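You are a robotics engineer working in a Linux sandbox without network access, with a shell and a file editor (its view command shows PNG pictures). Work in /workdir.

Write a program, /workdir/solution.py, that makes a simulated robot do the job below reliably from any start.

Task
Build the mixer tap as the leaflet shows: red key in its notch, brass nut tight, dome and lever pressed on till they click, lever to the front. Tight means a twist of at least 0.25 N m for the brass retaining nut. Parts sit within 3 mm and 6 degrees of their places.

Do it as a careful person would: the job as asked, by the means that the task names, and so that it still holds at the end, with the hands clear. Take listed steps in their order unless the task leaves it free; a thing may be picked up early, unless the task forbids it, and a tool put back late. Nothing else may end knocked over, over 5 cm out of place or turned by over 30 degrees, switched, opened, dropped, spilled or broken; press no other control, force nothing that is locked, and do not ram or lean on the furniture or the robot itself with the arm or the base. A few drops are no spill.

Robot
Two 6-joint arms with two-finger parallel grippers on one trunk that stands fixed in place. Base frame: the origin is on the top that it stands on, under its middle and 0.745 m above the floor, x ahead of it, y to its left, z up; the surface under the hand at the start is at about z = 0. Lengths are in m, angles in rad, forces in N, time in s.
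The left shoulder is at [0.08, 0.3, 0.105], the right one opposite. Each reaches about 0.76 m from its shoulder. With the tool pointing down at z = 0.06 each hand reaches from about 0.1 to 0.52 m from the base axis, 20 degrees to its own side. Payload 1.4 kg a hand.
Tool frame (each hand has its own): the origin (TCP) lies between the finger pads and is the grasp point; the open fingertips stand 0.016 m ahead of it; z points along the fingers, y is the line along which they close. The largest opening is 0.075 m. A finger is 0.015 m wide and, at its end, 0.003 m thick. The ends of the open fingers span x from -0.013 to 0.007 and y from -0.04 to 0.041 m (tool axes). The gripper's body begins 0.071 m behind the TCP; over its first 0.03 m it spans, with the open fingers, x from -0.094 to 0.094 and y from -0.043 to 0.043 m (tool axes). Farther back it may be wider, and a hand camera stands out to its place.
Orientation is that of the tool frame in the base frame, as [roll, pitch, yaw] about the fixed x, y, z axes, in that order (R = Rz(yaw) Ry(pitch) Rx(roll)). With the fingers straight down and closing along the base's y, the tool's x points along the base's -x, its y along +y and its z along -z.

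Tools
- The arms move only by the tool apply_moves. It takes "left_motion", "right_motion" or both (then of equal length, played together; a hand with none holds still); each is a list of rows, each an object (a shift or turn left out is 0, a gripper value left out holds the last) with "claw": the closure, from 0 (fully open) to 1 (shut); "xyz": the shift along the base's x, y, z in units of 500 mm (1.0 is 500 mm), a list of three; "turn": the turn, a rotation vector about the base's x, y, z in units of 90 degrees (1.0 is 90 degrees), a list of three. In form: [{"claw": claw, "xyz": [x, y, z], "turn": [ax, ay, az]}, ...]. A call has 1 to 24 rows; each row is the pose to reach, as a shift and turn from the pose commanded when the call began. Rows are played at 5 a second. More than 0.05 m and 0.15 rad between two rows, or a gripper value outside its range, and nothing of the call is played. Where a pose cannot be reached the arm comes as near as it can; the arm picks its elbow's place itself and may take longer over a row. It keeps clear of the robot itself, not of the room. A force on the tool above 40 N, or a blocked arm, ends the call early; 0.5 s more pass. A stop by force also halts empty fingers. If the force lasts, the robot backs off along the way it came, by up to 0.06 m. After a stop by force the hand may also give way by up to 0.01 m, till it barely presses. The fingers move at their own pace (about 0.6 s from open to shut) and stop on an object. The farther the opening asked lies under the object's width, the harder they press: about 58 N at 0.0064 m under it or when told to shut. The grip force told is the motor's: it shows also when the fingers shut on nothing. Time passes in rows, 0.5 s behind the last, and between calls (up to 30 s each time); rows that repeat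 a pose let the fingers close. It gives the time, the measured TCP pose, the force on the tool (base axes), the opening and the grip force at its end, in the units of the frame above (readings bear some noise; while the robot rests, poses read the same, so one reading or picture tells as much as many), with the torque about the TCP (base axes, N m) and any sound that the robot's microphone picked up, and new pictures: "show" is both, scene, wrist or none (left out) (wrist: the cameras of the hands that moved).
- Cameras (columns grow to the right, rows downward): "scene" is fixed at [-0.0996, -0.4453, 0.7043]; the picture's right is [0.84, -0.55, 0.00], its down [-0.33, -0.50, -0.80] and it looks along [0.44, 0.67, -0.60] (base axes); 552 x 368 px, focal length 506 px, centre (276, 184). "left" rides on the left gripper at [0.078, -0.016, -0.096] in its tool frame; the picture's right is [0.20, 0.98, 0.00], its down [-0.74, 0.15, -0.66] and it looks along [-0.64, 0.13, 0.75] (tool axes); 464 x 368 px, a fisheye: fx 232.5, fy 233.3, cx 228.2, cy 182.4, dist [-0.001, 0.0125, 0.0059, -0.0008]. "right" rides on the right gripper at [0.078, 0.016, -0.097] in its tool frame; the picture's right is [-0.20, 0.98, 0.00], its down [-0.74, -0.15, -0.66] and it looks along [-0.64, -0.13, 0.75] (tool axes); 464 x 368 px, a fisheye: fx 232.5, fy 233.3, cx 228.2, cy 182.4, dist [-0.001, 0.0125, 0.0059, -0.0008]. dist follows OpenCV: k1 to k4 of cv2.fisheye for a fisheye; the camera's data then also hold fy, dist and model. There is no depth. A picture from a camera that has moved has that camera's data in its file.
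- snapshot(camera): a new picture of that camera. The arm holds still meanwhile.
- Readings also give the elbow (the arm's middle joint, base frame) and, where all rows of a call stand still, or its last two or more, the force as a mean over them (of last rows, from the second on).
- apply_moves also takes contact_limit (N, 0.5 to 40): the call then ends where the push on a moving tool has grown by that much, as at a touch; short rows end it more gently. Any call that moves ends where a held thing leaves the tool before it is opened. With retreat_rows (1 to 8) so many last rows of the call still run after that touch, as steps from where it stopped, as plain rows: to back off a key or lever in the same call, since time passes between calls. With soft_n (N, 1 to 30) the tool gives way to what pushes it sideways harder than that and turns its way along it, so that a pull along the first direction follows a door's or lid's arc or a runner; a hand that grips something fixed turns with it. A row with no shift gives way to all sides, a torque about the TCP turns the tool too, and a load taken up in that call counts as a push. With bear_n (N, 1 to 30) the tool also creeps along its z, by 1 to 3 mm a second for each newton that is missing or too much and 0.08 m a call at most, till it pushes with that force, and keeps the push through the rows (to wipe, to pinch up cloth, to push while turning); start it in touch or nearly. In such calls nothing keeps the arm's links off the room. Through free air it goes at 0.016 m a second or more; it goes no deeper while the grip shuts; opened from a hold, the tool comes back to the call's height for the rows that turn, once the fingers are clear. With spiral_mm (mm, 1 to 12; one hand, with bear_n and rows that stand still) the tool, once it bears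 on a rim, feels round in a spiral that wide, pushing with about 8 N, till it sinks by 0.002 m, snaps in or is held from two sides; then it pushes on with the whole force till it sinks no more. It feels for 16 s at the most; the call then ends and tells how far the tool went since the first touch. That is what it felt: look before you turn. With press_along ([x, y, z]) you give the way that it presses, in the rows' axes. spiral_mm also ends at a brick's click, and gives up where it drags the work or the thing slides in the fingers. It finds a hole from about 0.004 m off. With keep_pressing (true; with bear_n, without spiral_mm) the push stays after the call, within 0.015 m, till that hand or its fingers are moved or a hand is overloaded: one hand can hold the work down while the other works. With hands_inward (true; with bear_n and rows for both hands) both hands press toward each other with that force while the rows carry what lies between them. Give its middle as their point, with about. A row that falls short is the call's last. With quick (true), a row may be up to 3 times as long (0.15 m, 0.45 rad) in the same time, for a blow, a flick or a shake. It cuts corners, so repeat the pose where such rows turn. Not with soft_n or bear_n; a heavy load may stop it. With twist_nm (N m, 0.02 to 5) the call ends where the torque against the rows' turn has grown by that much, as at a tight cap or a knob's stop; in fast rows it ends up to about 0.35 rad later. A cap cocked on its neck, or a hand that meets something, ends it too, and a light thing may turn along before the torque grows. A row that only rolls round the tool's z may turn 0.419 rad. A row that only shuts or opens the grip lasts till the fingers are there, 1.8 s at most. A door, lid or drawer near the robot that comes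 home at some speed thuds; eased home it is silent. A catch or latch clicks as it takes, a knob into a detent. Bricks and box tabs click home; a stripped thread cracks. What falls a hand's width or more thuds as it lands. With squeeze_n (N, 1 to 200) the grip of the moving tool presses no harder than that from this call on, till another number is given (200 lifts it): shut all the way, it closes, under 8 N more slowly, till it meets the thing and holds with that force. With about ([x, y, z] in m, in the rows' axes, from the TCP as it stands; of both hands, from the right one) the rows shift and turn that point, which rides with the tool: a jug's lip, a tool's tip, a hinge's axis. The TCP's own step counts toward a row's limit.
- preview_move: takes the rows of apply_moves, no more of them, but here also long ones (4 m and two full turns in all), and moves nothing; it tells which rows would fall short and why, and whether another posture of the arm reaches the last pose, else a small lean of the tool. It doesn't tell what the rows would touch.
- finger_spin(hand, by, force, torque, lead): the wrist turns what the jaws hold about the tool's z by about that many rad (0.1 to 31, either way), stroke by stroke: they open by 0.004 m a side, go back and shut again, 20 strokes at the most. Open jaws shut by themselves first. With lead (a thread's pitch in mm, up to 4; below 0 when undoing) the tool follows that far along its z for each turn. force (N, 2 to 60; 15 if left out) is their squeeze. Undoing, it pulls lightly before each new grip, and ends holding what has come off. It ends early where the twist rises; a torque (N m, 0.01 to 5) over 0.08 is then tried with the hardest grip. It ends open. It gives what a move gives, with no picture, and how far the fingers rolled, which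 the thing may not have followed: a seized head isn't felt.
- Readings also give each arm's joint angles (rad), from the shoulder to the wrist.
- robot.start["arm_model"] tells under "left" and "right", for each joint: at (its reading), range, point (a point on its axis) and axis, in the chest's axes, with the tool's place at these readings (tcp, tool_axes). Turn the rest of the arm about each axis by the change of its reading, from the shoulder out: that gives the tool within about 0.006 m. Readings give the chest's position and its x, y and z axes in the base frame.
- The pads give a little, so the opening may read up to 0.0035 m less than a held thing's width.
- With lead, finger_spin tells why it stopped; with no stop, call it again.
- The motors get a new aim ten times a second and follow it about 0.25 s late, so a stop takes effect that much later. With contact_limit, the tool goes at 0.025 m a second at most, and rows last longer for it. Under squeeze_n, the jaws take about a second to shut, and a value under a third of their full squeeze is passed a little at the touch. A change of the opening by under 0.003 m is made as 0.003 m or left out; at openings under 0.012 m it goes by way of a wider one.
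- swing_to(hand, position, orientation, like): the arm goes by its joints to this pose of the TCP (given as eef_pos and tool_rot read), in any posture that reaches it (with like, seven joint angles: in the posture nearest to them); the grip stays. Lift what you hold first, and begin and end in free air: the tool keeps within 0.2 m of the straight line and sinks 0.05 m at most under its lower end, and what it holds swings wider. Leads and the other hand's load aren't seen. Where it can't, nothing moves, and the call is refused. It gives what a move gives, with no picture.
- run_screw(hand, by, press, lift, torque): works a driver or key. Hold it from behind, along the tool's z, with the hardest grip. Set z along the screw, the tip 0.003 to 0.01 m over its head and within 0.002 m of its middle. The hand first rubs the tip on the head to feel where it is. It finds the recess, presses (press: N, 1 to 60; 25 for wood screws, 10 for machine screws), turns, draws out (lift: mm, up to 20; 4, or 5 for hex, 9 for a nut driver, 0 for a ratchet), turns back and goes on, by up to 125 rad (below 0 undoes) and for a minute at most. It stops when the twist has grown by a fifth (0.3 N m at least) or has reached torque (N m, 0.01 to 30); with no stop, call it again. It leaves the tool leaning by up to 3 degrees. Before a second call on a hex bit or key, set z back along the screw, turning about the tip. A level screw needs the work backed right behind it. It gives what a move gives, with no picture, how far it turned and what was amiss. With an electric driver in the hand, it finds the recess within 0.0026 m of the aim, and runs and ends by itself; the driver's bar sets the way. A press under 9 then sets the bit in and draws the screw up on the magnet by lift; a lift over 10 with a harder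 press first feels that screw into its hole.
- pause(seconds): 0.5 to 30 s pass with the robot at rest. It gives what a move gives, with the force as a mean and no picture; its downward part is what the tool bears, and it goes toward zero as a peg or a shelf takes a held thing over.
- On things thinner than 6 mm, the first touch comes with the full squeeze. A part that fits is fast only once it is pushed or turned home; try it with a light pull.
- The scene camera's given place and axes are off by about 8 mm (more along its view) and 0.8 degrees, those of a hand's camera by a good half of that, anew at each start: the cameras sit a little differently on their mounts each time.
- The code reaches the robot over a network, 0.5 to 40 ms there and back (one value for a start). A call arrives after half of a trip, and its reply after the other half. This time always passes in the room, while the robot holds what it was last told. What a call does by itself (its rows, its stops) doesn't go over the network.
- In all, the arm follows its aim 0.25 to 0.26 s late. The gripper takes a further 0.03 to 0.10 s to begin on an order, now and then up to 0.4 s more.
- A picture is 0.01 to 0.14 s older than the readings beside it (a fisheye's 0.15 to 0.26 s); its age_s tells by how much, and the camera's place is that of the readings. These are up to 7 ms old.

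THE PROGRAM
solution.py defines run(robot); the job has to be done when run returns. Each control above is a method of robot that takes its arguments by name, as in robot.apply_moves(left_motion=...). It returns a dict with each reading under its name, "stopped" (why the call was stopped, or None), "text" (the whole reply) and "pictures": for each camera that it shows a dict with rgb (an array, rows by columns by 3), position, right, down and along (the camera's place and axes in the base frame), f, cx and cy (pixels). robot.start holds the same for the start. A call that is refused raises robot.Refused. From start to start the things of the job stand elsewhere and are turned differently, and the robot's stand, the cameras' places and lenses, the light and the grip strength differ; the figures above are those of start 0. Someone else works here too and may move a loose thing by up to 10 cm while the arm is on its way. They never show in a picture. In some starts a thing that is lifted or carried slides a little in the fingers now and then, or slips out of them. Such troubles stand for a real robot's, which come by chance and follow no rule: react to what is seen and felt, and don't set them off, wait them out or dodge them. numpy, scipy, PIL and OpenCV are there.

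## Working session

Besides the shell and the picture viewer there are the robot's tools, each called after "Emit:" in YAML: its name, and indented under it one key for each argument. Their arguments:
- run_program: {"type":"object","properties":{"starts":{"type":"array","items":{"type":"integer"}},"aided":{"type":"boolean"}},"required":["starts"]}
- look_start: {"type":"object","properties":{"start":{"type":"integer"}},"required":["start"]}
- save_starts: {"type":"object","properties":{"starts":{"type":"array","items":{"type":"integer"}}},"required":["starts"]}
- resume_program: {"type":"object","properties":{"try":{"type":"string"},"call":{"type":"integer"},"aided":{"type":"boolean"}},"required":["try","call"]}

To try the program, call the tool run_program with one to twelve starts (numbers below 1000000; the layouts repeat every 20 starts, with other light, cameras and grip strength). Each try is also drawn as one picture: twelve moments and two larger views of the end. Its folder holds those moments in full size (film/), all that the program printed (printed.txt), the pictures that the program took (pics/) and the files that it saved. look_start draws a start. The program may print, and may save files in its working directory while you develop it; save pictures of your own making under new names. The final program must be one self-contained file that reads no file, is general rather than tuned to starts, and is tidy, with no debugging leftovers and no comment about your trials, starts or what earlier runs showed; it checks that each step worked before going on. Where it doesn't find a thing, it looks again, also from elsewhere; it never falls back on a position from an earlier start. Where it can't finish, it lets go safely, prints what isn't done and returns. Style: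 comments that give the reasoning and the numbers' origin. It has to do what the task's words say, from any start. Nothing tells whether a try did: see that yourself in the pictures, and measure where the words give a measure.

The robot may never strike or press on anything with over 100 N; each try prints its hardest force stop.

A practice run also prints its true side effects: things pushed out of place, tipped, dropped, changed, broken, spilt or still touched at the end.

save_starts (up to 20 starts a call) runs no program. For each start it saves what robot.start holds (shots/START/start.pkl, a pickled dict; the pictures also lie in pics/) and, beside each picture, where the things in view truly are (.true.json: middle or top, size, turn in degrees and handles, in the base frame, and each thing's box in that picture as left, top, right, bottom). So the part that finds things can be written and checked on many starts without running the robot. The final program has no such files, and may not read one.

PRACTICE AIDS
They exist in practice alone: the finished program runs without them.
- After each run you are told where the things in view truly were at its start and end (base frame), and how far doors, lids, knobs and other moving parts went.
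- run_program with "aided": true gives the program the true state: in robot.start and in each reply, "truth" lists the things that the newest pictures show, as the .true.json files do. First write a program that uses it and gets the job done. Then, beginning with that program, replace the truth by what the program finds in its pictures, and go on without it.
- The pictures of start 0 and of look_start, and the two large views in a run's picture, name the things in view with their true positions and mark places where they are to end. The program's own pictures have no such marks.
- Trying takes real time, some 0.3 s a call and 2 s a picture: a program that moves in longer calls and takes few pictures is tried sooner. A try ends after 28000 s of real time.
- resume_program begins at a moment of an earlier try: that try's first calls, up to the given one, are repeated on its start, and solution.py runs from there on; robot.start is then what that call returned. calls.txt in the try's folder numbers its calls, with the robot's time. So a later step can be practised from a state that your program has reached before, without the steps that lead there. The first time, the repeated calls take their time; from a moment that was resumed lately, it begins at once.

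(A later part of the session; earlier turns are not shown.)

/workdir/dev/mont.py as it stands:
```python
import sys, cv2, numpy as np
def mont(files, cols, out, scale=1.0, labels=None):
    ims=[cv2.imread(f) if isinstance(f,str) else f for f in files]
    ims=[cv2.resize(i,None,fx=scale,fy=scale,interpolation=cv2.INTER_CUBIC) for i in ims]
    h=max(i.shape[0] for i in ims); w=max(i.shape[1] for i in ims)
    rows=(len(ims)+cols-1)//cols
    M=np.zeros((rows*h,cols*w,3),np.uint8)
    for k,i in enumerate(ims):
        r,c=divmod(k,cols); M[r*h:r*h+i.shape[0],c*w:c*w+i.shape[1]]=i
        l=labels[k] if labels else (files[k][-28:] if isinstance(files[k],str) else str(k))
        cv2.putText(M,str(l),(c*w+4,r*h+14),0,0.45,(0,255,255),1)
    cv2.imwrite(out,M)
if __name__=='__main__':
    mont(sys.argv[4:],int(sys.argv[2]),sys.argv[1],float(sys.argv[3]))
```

View /workdir/viz/setb.png

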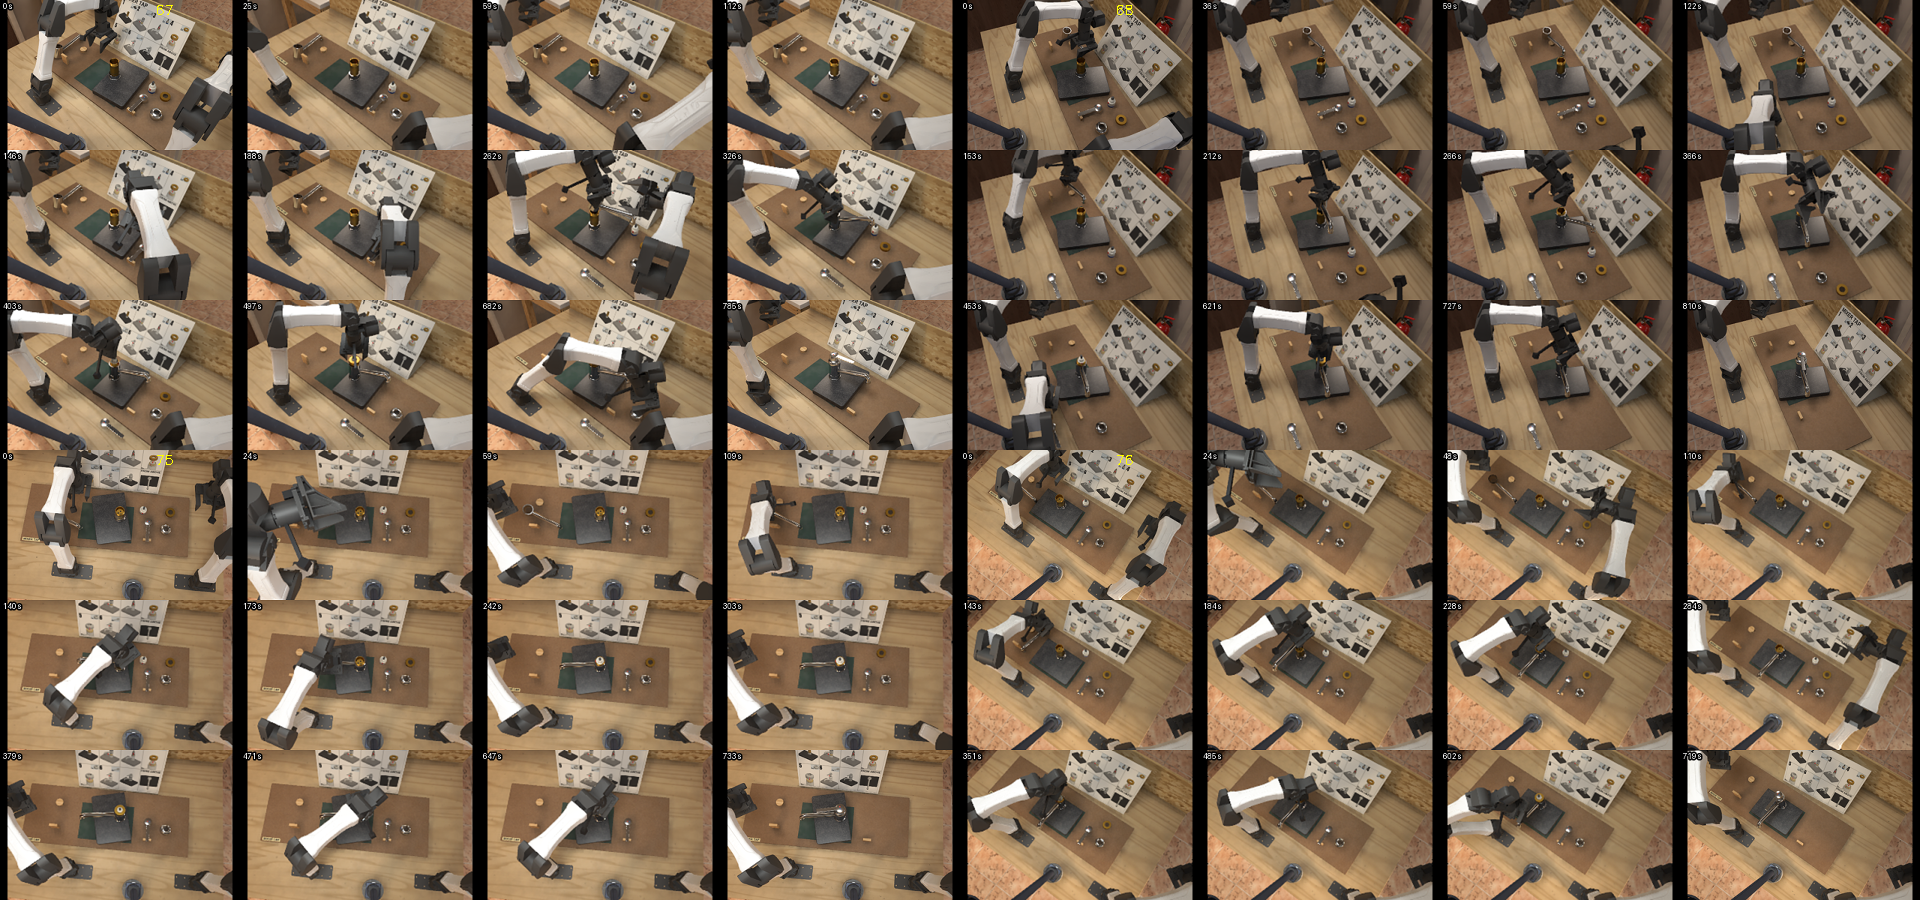

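View /workdir/runs/041_start77/film.png

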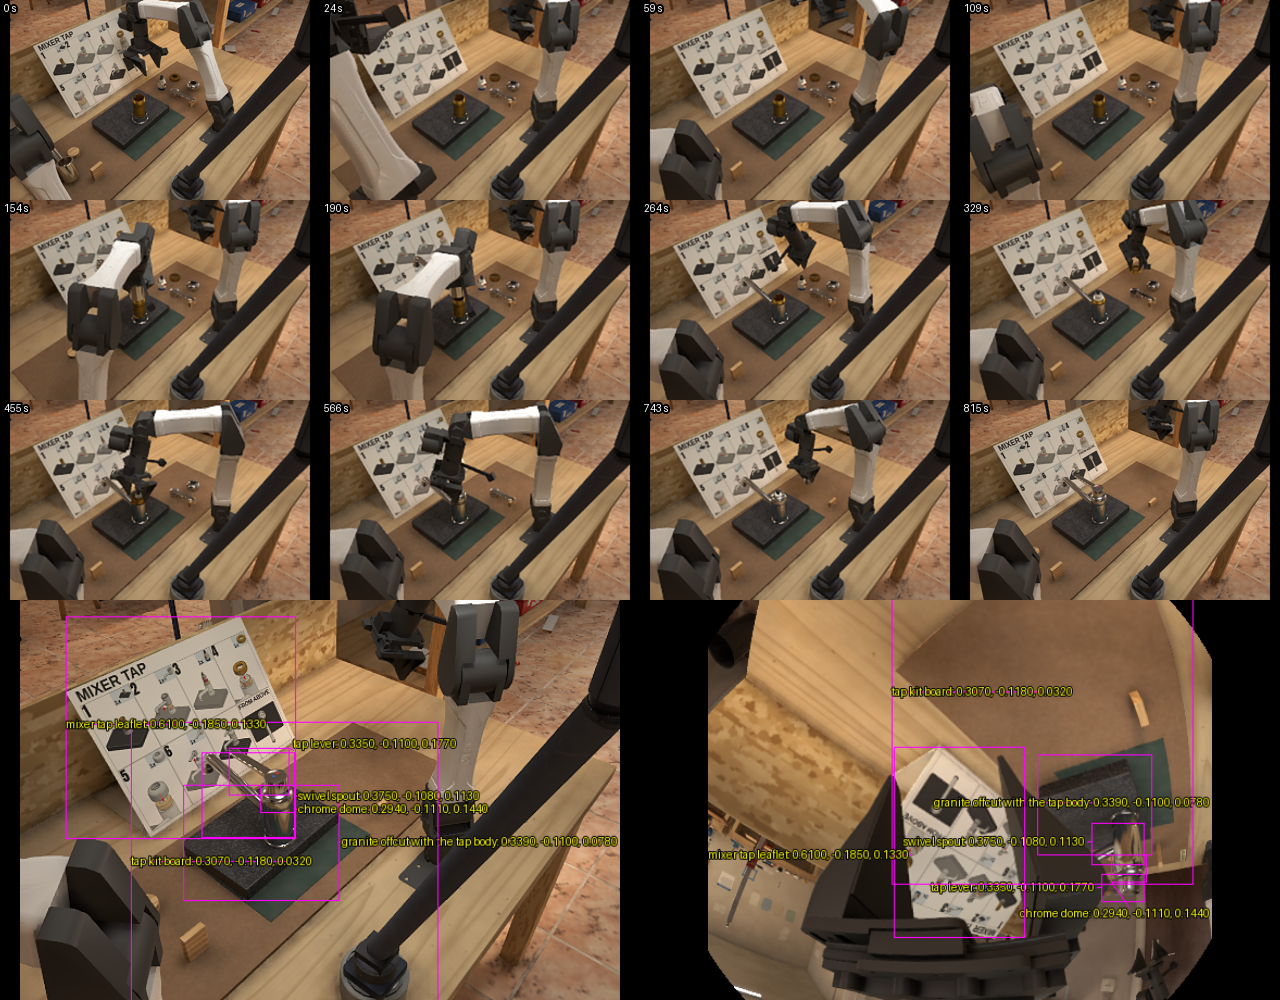

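Emit:
run_program:
  starts: [78,79,80,81,82,83,84,85]

```text
start 78: the program ran to its end; ended at 686 s after 462 calls; force stops 0; side effects: none; picture: runs/042_start78/film.png
truly, at the start (base frame, m): granite offcut with the tap body middle [0.33, 0.108, 0.078], turned 15.0 degrees; swivel spout middle [0.302, 0.456, 0.035], turned -62.0 degrees; tap cartridge middle [0.453, -0.05, 0.043], turned -90.0 degrees; brass retaining nut middle [0.455, -0.14, 0.016], turned -90.0 degrees; chrome dome middle [0.355, -0.14, 0.023], turned -90.0 degrees; tap lever middle [0.344, -0.05, 0.025], turned -90.0 degrees; tap kit board middle [0.385, 0.16, 0.032], turned -90.0 degrees; mixer tap leaflet middle [0.655, 0.098, 0.133], turned -91.0 degrees
truly, at the end (base frame, m): granite offcut with the tap body middle [0.331, 0.108, 0.078], turned 15.0 degrees; swivel spout middle [0.341, 0.073, 0.113], turned 15.0 degrees; chrome dome middle [0.319, 0.152, 0.144], turned -61.0 degrees; tap lever middle [0.329, 0.112, 0.177], turned 14.0 degrees; tap kit board middle [0.385, 0.16, 0.032], turned -90.0 degrees
The tap is built.

start 79: the program ran to its end; ended at 831 s after 568 calls; force stops 0; side effects: none; picture: runs/042_start79/film.png
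truly, at the start (base frame, m): granite offcut with the tap body middle [0.344, 0.108, 0.078], turned 25.0 degrees; swivel spout middle [0.396, 0.476, 0.037], turned -113.0 degrees; tap cartridge middle [0.462, -0.054, 0.043], turned -96.0 degrees; brass retaining nut middle [0.459, -0.154, 0.016], turned -146.0 degrees; chrome dome middle [0.342, -0.147, 0.023], turned -88.0 degrees; tap lever middle [0.328, -0.057, 0.025], turned -88.0 degrees; tap kit board middle [0.361, 0.154, 0.032], turned -88.0 degrees; mixer tap leaflet middle [0.648, 0.141, 0.133], turned -89.0 degrees
truly, at the end (base frame, m): granite offcut with the tap body middle [0.345, 0.108, 0.078], turned 25.0 degrees; swivel spout middle [0.36, 0.075, 0.113], turned 25.0 degrees; chrome dome middle [0.326, 0.149, 0.144], turned -32.0 degrees; tap lever middle [0.344, 0.113, 0.177], turned 26.0 degrees; tap kit board middle [0.361, 0.154, 0.032], turned -88.0 degrees
Setback: the spout has slipped in the fingers on its way down
Setback: the spout has slipped in the fingers on its way down
Setback: the nut hangs on an edge, 8 mm over its seat
The tap is built.

start 80: the program ran to its end; ended at 890 s after 581 calls; force stops 0; side effects: none; picture: runs/042_start80/film.png
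truly, at the start (base frame, m): granite offcut with the tap body middle [0.337, 0.249, 0.078], turned -67.0 degrees; swivel spout middle [0.364, 0.46, 0.055], turned -90.0 degrees; tap cartridge middle [0.322, 0.057, 0.044], turned -64.0 degrees; brass retaining nut middle [0.455, -0.09, 0.016], turned -90.0 degrees; chrome dome middle [0.355, -0.09, 0.023], turned -90.0 degrees; tap lever middle [0.344, 0.0, 0.025], turned -90.0 degrees; tap kit board middle [0.385, 0.21, 0.032], turned -90.0 degrees; mixer tap leaflet middle [0.652, 0.214, 0.133], turned -90.0 degrees
truly, at the end (base frame, m): granite offcut with the tap body middle [0.338, 0.249, 0.078], turned -67.0 degrees; swivel spout middle [0.304, 0.234, 0.113], turned -67.0 degrees; chrome dome middle [0.38, 0.266, 0.144], turned -62.0 degrees; tap lever middle [0.343, 0.25, 0.177], turned -67.0 degrees; tap kit board middle [0.385, 0.21, 0.032], turned -90.0 degrees
Setback: the spout has slipped too far in the fingers
Setback: stopped in row 2 (left hand): the held thing left the tool
Setback: the dome is not where it was
The tap is built.

start 81: the program ran to its end; ended at 1091 s after 691 calls; force stops 0; side effects: none; picture: runs/042_start81/film.png
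truly, at the start (base frame, m): granite offcut with the tap body middle [0.282, 0.118, 0.078], turned 145.0 degrees; swivel spout middle [0.385, 0.404, 0.037], turned 51.0 degrees; tap cartridge middle [0.396, -0.082, 0.043], turned -90.0 degrees; brass retaining nut middle [0.398, -0.172, 0.016], turned -90.0 degrees; chrome dome middle [0.306, -0.195, 0.023], turned 166.0 degrees; tap lever middle [0.287, -0.083, 0.025], turned -90.0 degrees; tap kit board middle [0.327, 0.127, 0.032], turned -90.0 degrees; mixer tap leaflet middle [0.6, 0.089, 0.133], turned -90.0 degrees
truly, at the end (base frame, m): granite offcut with the tap body middle [0.283, 0.117, 0.078], turned 145.0 degrees; swivel spout middle [0.304, 0.147, 0.113], turned 145.0 degrees; chrome dome middle [0.257, 0.08, 0.144], turned -173.0 degrees; tap lever middle [0.281, 0.114, 0.177], turned 146.0 degrees; tap kit board middle [0.327, 0.127, 0.032], turned -90.0 degrees
Setback: the spout has slipped in the fingers on its way down
Setback: stopped in row 2 (right hand): the held thing left the tool
Setback: the dome has slipped too far in the fingers
The tap is built.

start 82: the program ran to its end; ended at 1219 s after 693 calls; force stops 0; side effects: none; picture: runs/042_start82/film.png
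truly, at the start (base frame, m): granite offcut with the tap body middle [0.277, 0.084, 0.078], turned 2.0 degrees; swivel spout middle [0.415, 0.421, 0.034], turned 94.0 degrees; tap cartridge middle [0.431, -0.067, 0.043], turned -99.0 degrees; brass retaining nut middle [0.405, -0.19, 0.016], turned -90.0 degrees; chrome dome middle [0.305, -0.19, 0.023], turned -90.0 degrees; tap lever middle [0.294, -0.1, 0.025], turned -90.0 degrees; tap kit board middle [0.335, 0.11, 0.032], turned -90.0 degrees; mixer tap leaflet middle [0.599, 0.114, 0.133], turned -88.0 degrees
truly, at the end (base frame, m): granite offcut with the tap body middle [0.277, 0.084, 0.078], turned 2.0 degrees; swivel spout middle [0.279, 0.048, 0.113], turned 2.0 degrees; chrome dome middle [0.275, 0.129, 0.144], turned -72.0 degrees; tap lever middle [0.277, 0.088, 0.177], turned 2.0 degrees; tap kit board middle [0.335, 0.11, 0.032], turned -90.0 degrees
Setback: stopped in row 3 (right hand): the held thing left the tool
Setback: the dome hangs on an edge, 19 mm over its seat
Setback: stopped in row 4 (left hand): the held thing left the tool
The tap is built.

start 83: the program ran to its end; ended at 706 s after 477 calls; force stops 0; side effects: none; picture: runs/042_start83/film.png
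truly, at the start (base frame, m): granite offcut with the tap body middle [0.321, 0.135, 0.078], turned -123.0 degrees; swivel spout middle [0.415, 0.47, 0.034], turned -142.0 degrees; tap cartridge middle [0.509, -0.084, 0.043], turned -102.0 degrees; brass retaining nut middle [0.464, -0.181, 0.016], turned -143.0 degrees; chrome dome middle [0.337, -0.211, 0.023], turned -113.0 degrees; tap lever middle [0.344, -0.1, 0.025], turned -90.0 degrees; tap kit board middle [0.385, 0.11, 0.032], turned -90.0 degrees; mixer tap leaflet middle [0.643, 0.11, 0.133], turned -90.0 degrees; fuse box kit board middle [0.285, 0.11, -0.272], turned -90.0 degrees; earth bar middle [0.18, -0.22, -0.263], turned -90.0 degrees
truly, at the end (base frame, m): granite offcut with the tap body middle [0.322, 0.135, 0.078], turned -124.0 degrees; swivel spout middle [0.291, 0.155, 0.113], turned -124.0 degrees; chrome dome middle [0.359, 0.11, 0.144], turned -80.0 degrees; tap lever middle [0.325, 0.132, 0.177], turned -123.0 degrees
The tap is built.

start 84: the program ran to its end; ended at 684 s after 488 calls; force stops 0; side effects: none; picture: runs/042_start84/film.png
truly, at the start (base frame, m): granite offcut with the tap body middle [0.282, -0.167, 0.078], turned 127.0 degrees; swivel spout middle [0.421, 0.133, 0.037], turned -175.0 degrees; tap cartridge middle [0.391, -0.394, 0.043], turned -91.0 degrees; brass retaining nut middle [0.409, -0.471, 0.016], turned -155.0 degrees; chrome dome middle [0.292, -0.483, 0.023], turned -91.0 degrees; tap lever middle [0.282, -0.393, 0.025], turned -91.0 degrees
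truly, at the end (base frame, m): granite offcut with the tap body middle [0.282, -0.167, 0.078], turned 127.0 degrees; swivel spout middle [0.311, -0.145, 0.113], turned 127.0 degrees; tap cartridge middle [0.247, -0.194, 0.143], turned 126.0 degrees; chrome dome middle [0.246, -0.194, 0.144], turned -23.0 degrees; tap lever middle [0.278, -0.17, 0.177], turned 127.0 degrees; tap kit board middle [0.325, -0.183, 0.032], turned -91.0 degrees; mixer tap leaflet middle [0.608, -0.251, 0.133], turned -90.0 degrees
The tap is built.

start 85: the program ran to its end; ended at 1157 s after 698 calls; force stops 0; side effects: none; picture: runs/042_start85/film.png
truly, at the start (base frame, m): granite offcut with the tap body middle [0.323, 0.041, 0.078], turned -2.0 degrees; swivel spout middle [0.455, 0.331, 0.036], turned 79.0 degrees; tap cartridge middle [0.448, -0.11, 0.043], turned -119.0 degrees; brass retaining nut middle [0.455, -0.24, 0.016], turned -90.0 degrees; chrome dome middle [0.349, -0.222, 0.023], turned -25.0 degrees; tap lever middle [0.344, -0.15, 0.025], turned -90.0 degrees; tap kit board middle [0.385, 0.06, 0.032], turned -90.0 degrees; mixer tap leaflet middle [0.643, 0.06, 0.133], turned -90.0 degrees
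truly, at the end (base frame, m): granite offcut with the tap body middle [0.324, 0.041, 0.078], turned -3.0 degrees; swivel spout middle [0.322, 0.005, 0.113], turned -3.0 degrees; chrome dome middle [0.326, 0.086, 0.144], turned -6.0 degrees; tap lever middle [0.324, 0.045, 0.177], turned -3.0 degrees
Setback: the cartridge is not where it was
Setback: stopped in row 3 (right hand): the held thing left the tool
Setback: the nut has slipped too far in the fingers
The tap is built.
```

```bash
cd /workdir && cmp solution.py dev/final_041.py && echo same; ls; cat /tmp/chk.py 2>/dev/null; ls -d */ | head -50
```

```text
same
__pycache__
build.sh
dev
pics
runs
shots
solution.py
src
start0
tr.sh
viz
import numpy as np, sys, cv2
sys.path.insert(0,'/workdir/dev')
from mont import mont
D={66:((.341,.111,-45),(.315,.085,.113,-46),(.373,.142,.144),(.344,.114,.177,-46)),
67:((.369,.087,8),(.375,.051,.113,8),(.363,.131,.144),(.367,.091,.177,7)),
68:((.379,.162,-16),(.369,.127,.114,-15),(.391,.206,.144),(.378,.167,.177,-18)),
69:((.277,.183,106),(.312,.194,.113,107),(.234,.17,.144),(.273,.181,.177,106)),
70:((.335,-.018,166),(.345,.017,.113,165),(.324,-.062,.144),(.334,-.022,.177,167)),
71:((.36,.171,-90),(.323,.17,.113,-89),(.405,.17,.144),(.364,.171,.177,-90)),
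72:((.339,.143,55),(.37,.123,.113,56),(.302,.168,.144),(.336,.145,.177,55)),
73:((.367,.139,-168),(.36,.175,.114,-169),(.376,.095,.144),(.367,.135,.177,-166)),
74:((.332,.116,87),(.368,.115,.113,88),(.287,.118,.144),(.327,.116,.177,87)),
75:((.335,.138,-167),(.325,.173,.114,-166),(.345,.094,.144),(.335,.134,.177,-166)),
76:((.285,.186,-90),(.248,.186,.113,-90),(.33,.186,.144),(.289,.186,.177,-90)),
77:((.339,-.11,91),(.375,-.108,.113,92),(.294,-.111,.144),(.335,-.11,.177,92))}
for s,(t,sp,do,le) in D.items():
    y=np.radians(t[2]); f=np.array([np.sin(y),-np.cos(y)]); ax=np.array(t[:2])-.0453*f
    e=lambda p,out,z: 1000*np.linalg.norm(np.r_[np.array(p[:2])-ax-out*f,p[2]-z])
    print(s,'spout %.1f mm %+d deg | dome %.1f mm | lever %.1f mm %+d deg'%(e(sp,.0815,.113),sp[3]-t[2],e(do,0,.144),e(le,.0405,.177),le[3]-t[2]))
ims=[cv2.imread('/workdir/runs/041_start%d/film.png'%s)[600:1000,20:620] for s in D]
mont(ims,3,'/workdir/viz/ends.png',0.85,labels=list(D))
__pycache__/
dev/
pics/
runs/
shots/
src/
start0/
viz/
```

```bash
cd /workdir && ls runs | grep 042; python3 - <<'E'
import sys, cv2
sys.path.insert(0,'/workdir/dev')
from mont import mont
D=list(range(78,86))
ims=[cv2.imread('/workdir/runs/042_start%d/film.png'%s)[600:1000,20:620] for s in D]
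mont(ims,3,'/workdir/viz/ends42.png',0.85,labels=D)
E
ls runs/042_start78; for s in 78 79 80 81 82 83 84 85; do echo == $s; cat runs/042_start$s/printed.txt | tail -15; done
```

```text
042_start78
042_start79
042_start80
042_start81
042_start82
042_start83
042_start84
042_start85
calls.txt
film
film.png
pics
printed.txt
solution.py
== 78
The tap is built.
== 79
Setback: the spout has slipped in the fingers on its way down
Setback: the spout has slipped in the fingers on its way down
Setback: the nut hangs on an edge, 8 mm over its seat
The tap is built.
== 80
Setback: the spout has slipped too far in the fingers
Setback: stopped in row 2 (left hand): the held thing left the tool
Setback: the dome is not where it was
The tap is built.
== 81
Setback: the spout has slipped in the fingers on its way down
Setback: stopped in row 2 (right hand): the held thing left the tool
Setback: the dome has slipped too far in the fingers
The tap is built.
== 82
Setback: stopped in row 3 (right hand): the held thing left the tool
Setback: the dome hangs on an edge, 19 mm over its seat
Setback: stopped in row 4 (left hand): the held thing left the tool
The tap is built.
== 83
The tap is built.
== 84
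The tap is built.
== 85
Setback: the cartridge is not where it was
Setback: stopped in row 3 (right hand): the held thing left the tool
Setback: the nut has slipped too far in the fingers
The tap is built.
```

View /workdir/viz/ends42.png

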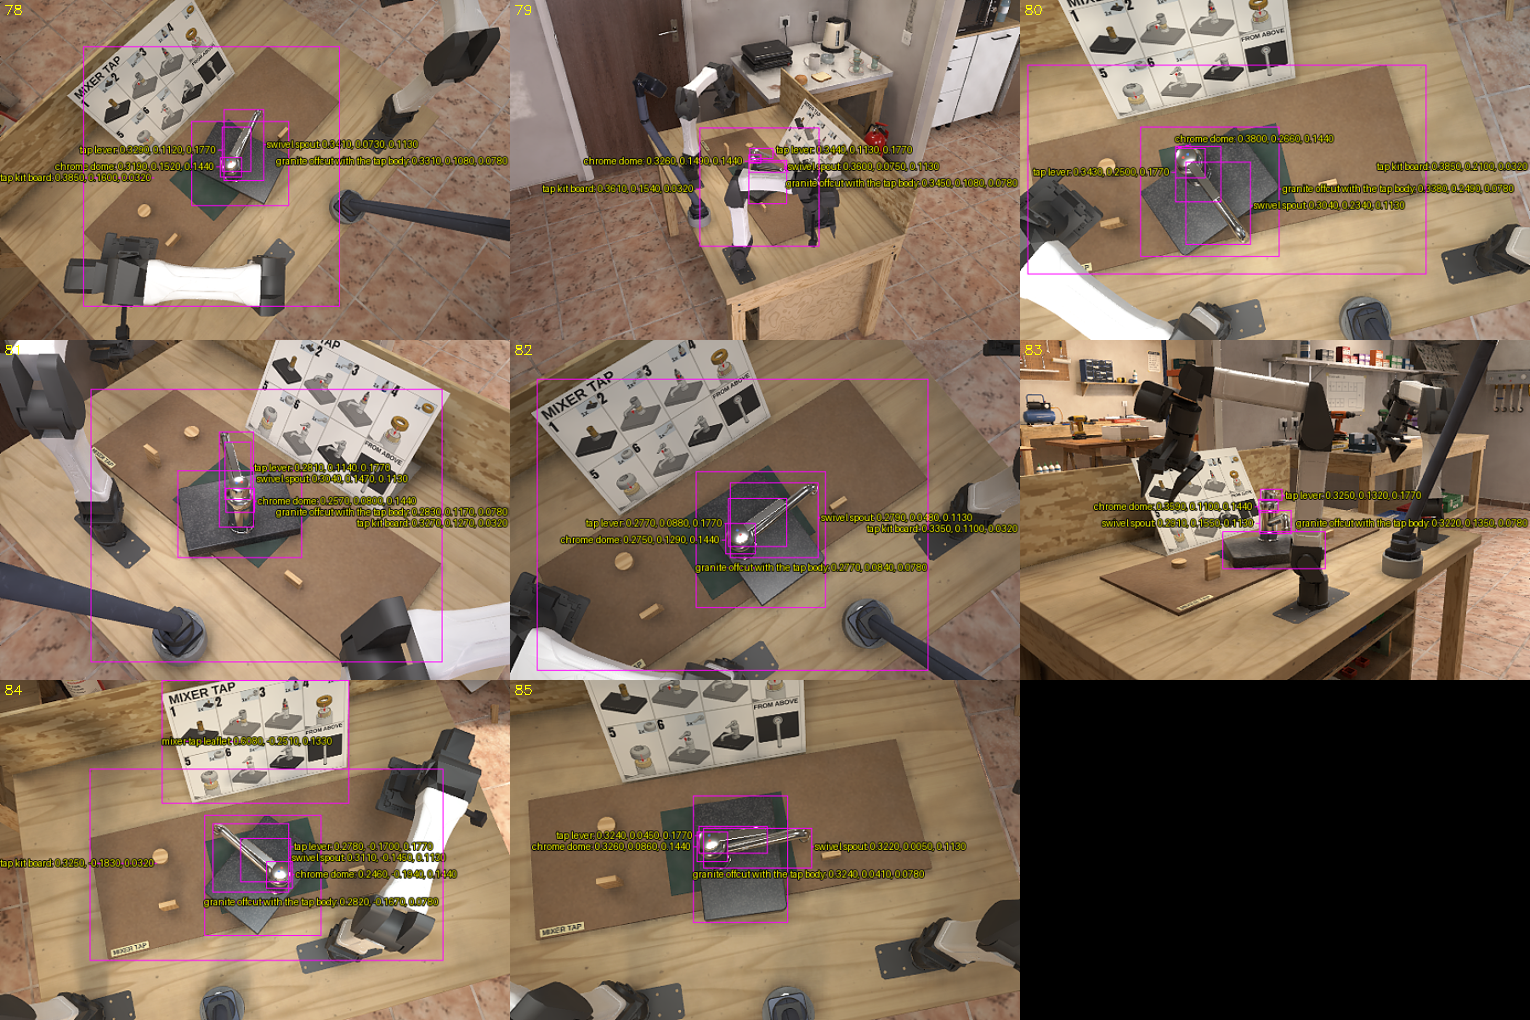

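```bash
python3 - <<'E'
import numpy as np
D={78:((.331,.108),(.341,.073),(.319,.152),(.329,.112)),
79:((.345,.108),(.360,.075),(.326,.149),(.344,.113)),
80:((.338,.249),(.304,.234),(.380,.266),(.343,.250)),
81:((.283,.117),(.304,.147),(.257,.080),(.281,.114)),
82:((.277,.084),(.279,.048),(.275,.129),(.277,.088)),
83:((.322,.135),(.291,.155),(.359,.110),(.325,.132)),
84:((.282,-.167),(.311,-.145),(.246,-.194),(.278,-.170)),
85:((.324,.041),(.322,.005),(.326,.086),(.324,.045))}
for s,v in D.items():
    t,sp,do,le=map(np.array,v)
    f=(t-do)/np.linalg.norm(t-do); ax=t-.0453*f
    e=lambda p,o:1000*np.linalg.norm(p-ax-o*f)
    print(s,'spout %.1f dome %.1f lever %.1f mm'%(e(sp,.0815),e(do,0),e(le,.0405)))
E
cd /workdir; for d in runs/042_start*; do cmp $d/solution.py solution.py; done; echo checked
```

```text
78 spout 0.5 dome 0.3 lever 1.0 mm
79 spout 0.3 dome 0.1 lever 1.2 mm
80 spout 1.5 dome 0.0 lever 1.0 mm
81 spout 0.4 dome 0.1 lever 1.2 mm
82 spout 0.4 dome 0.3 lever 0.8 mm
83 spout 1.0 dome 0.6 lever 1.0 mm
84 spout 0.3 dome 0.3 lever 0.2 mm
85 spout 0.4 dome 0.3 lever 0.8 mm
checked
```

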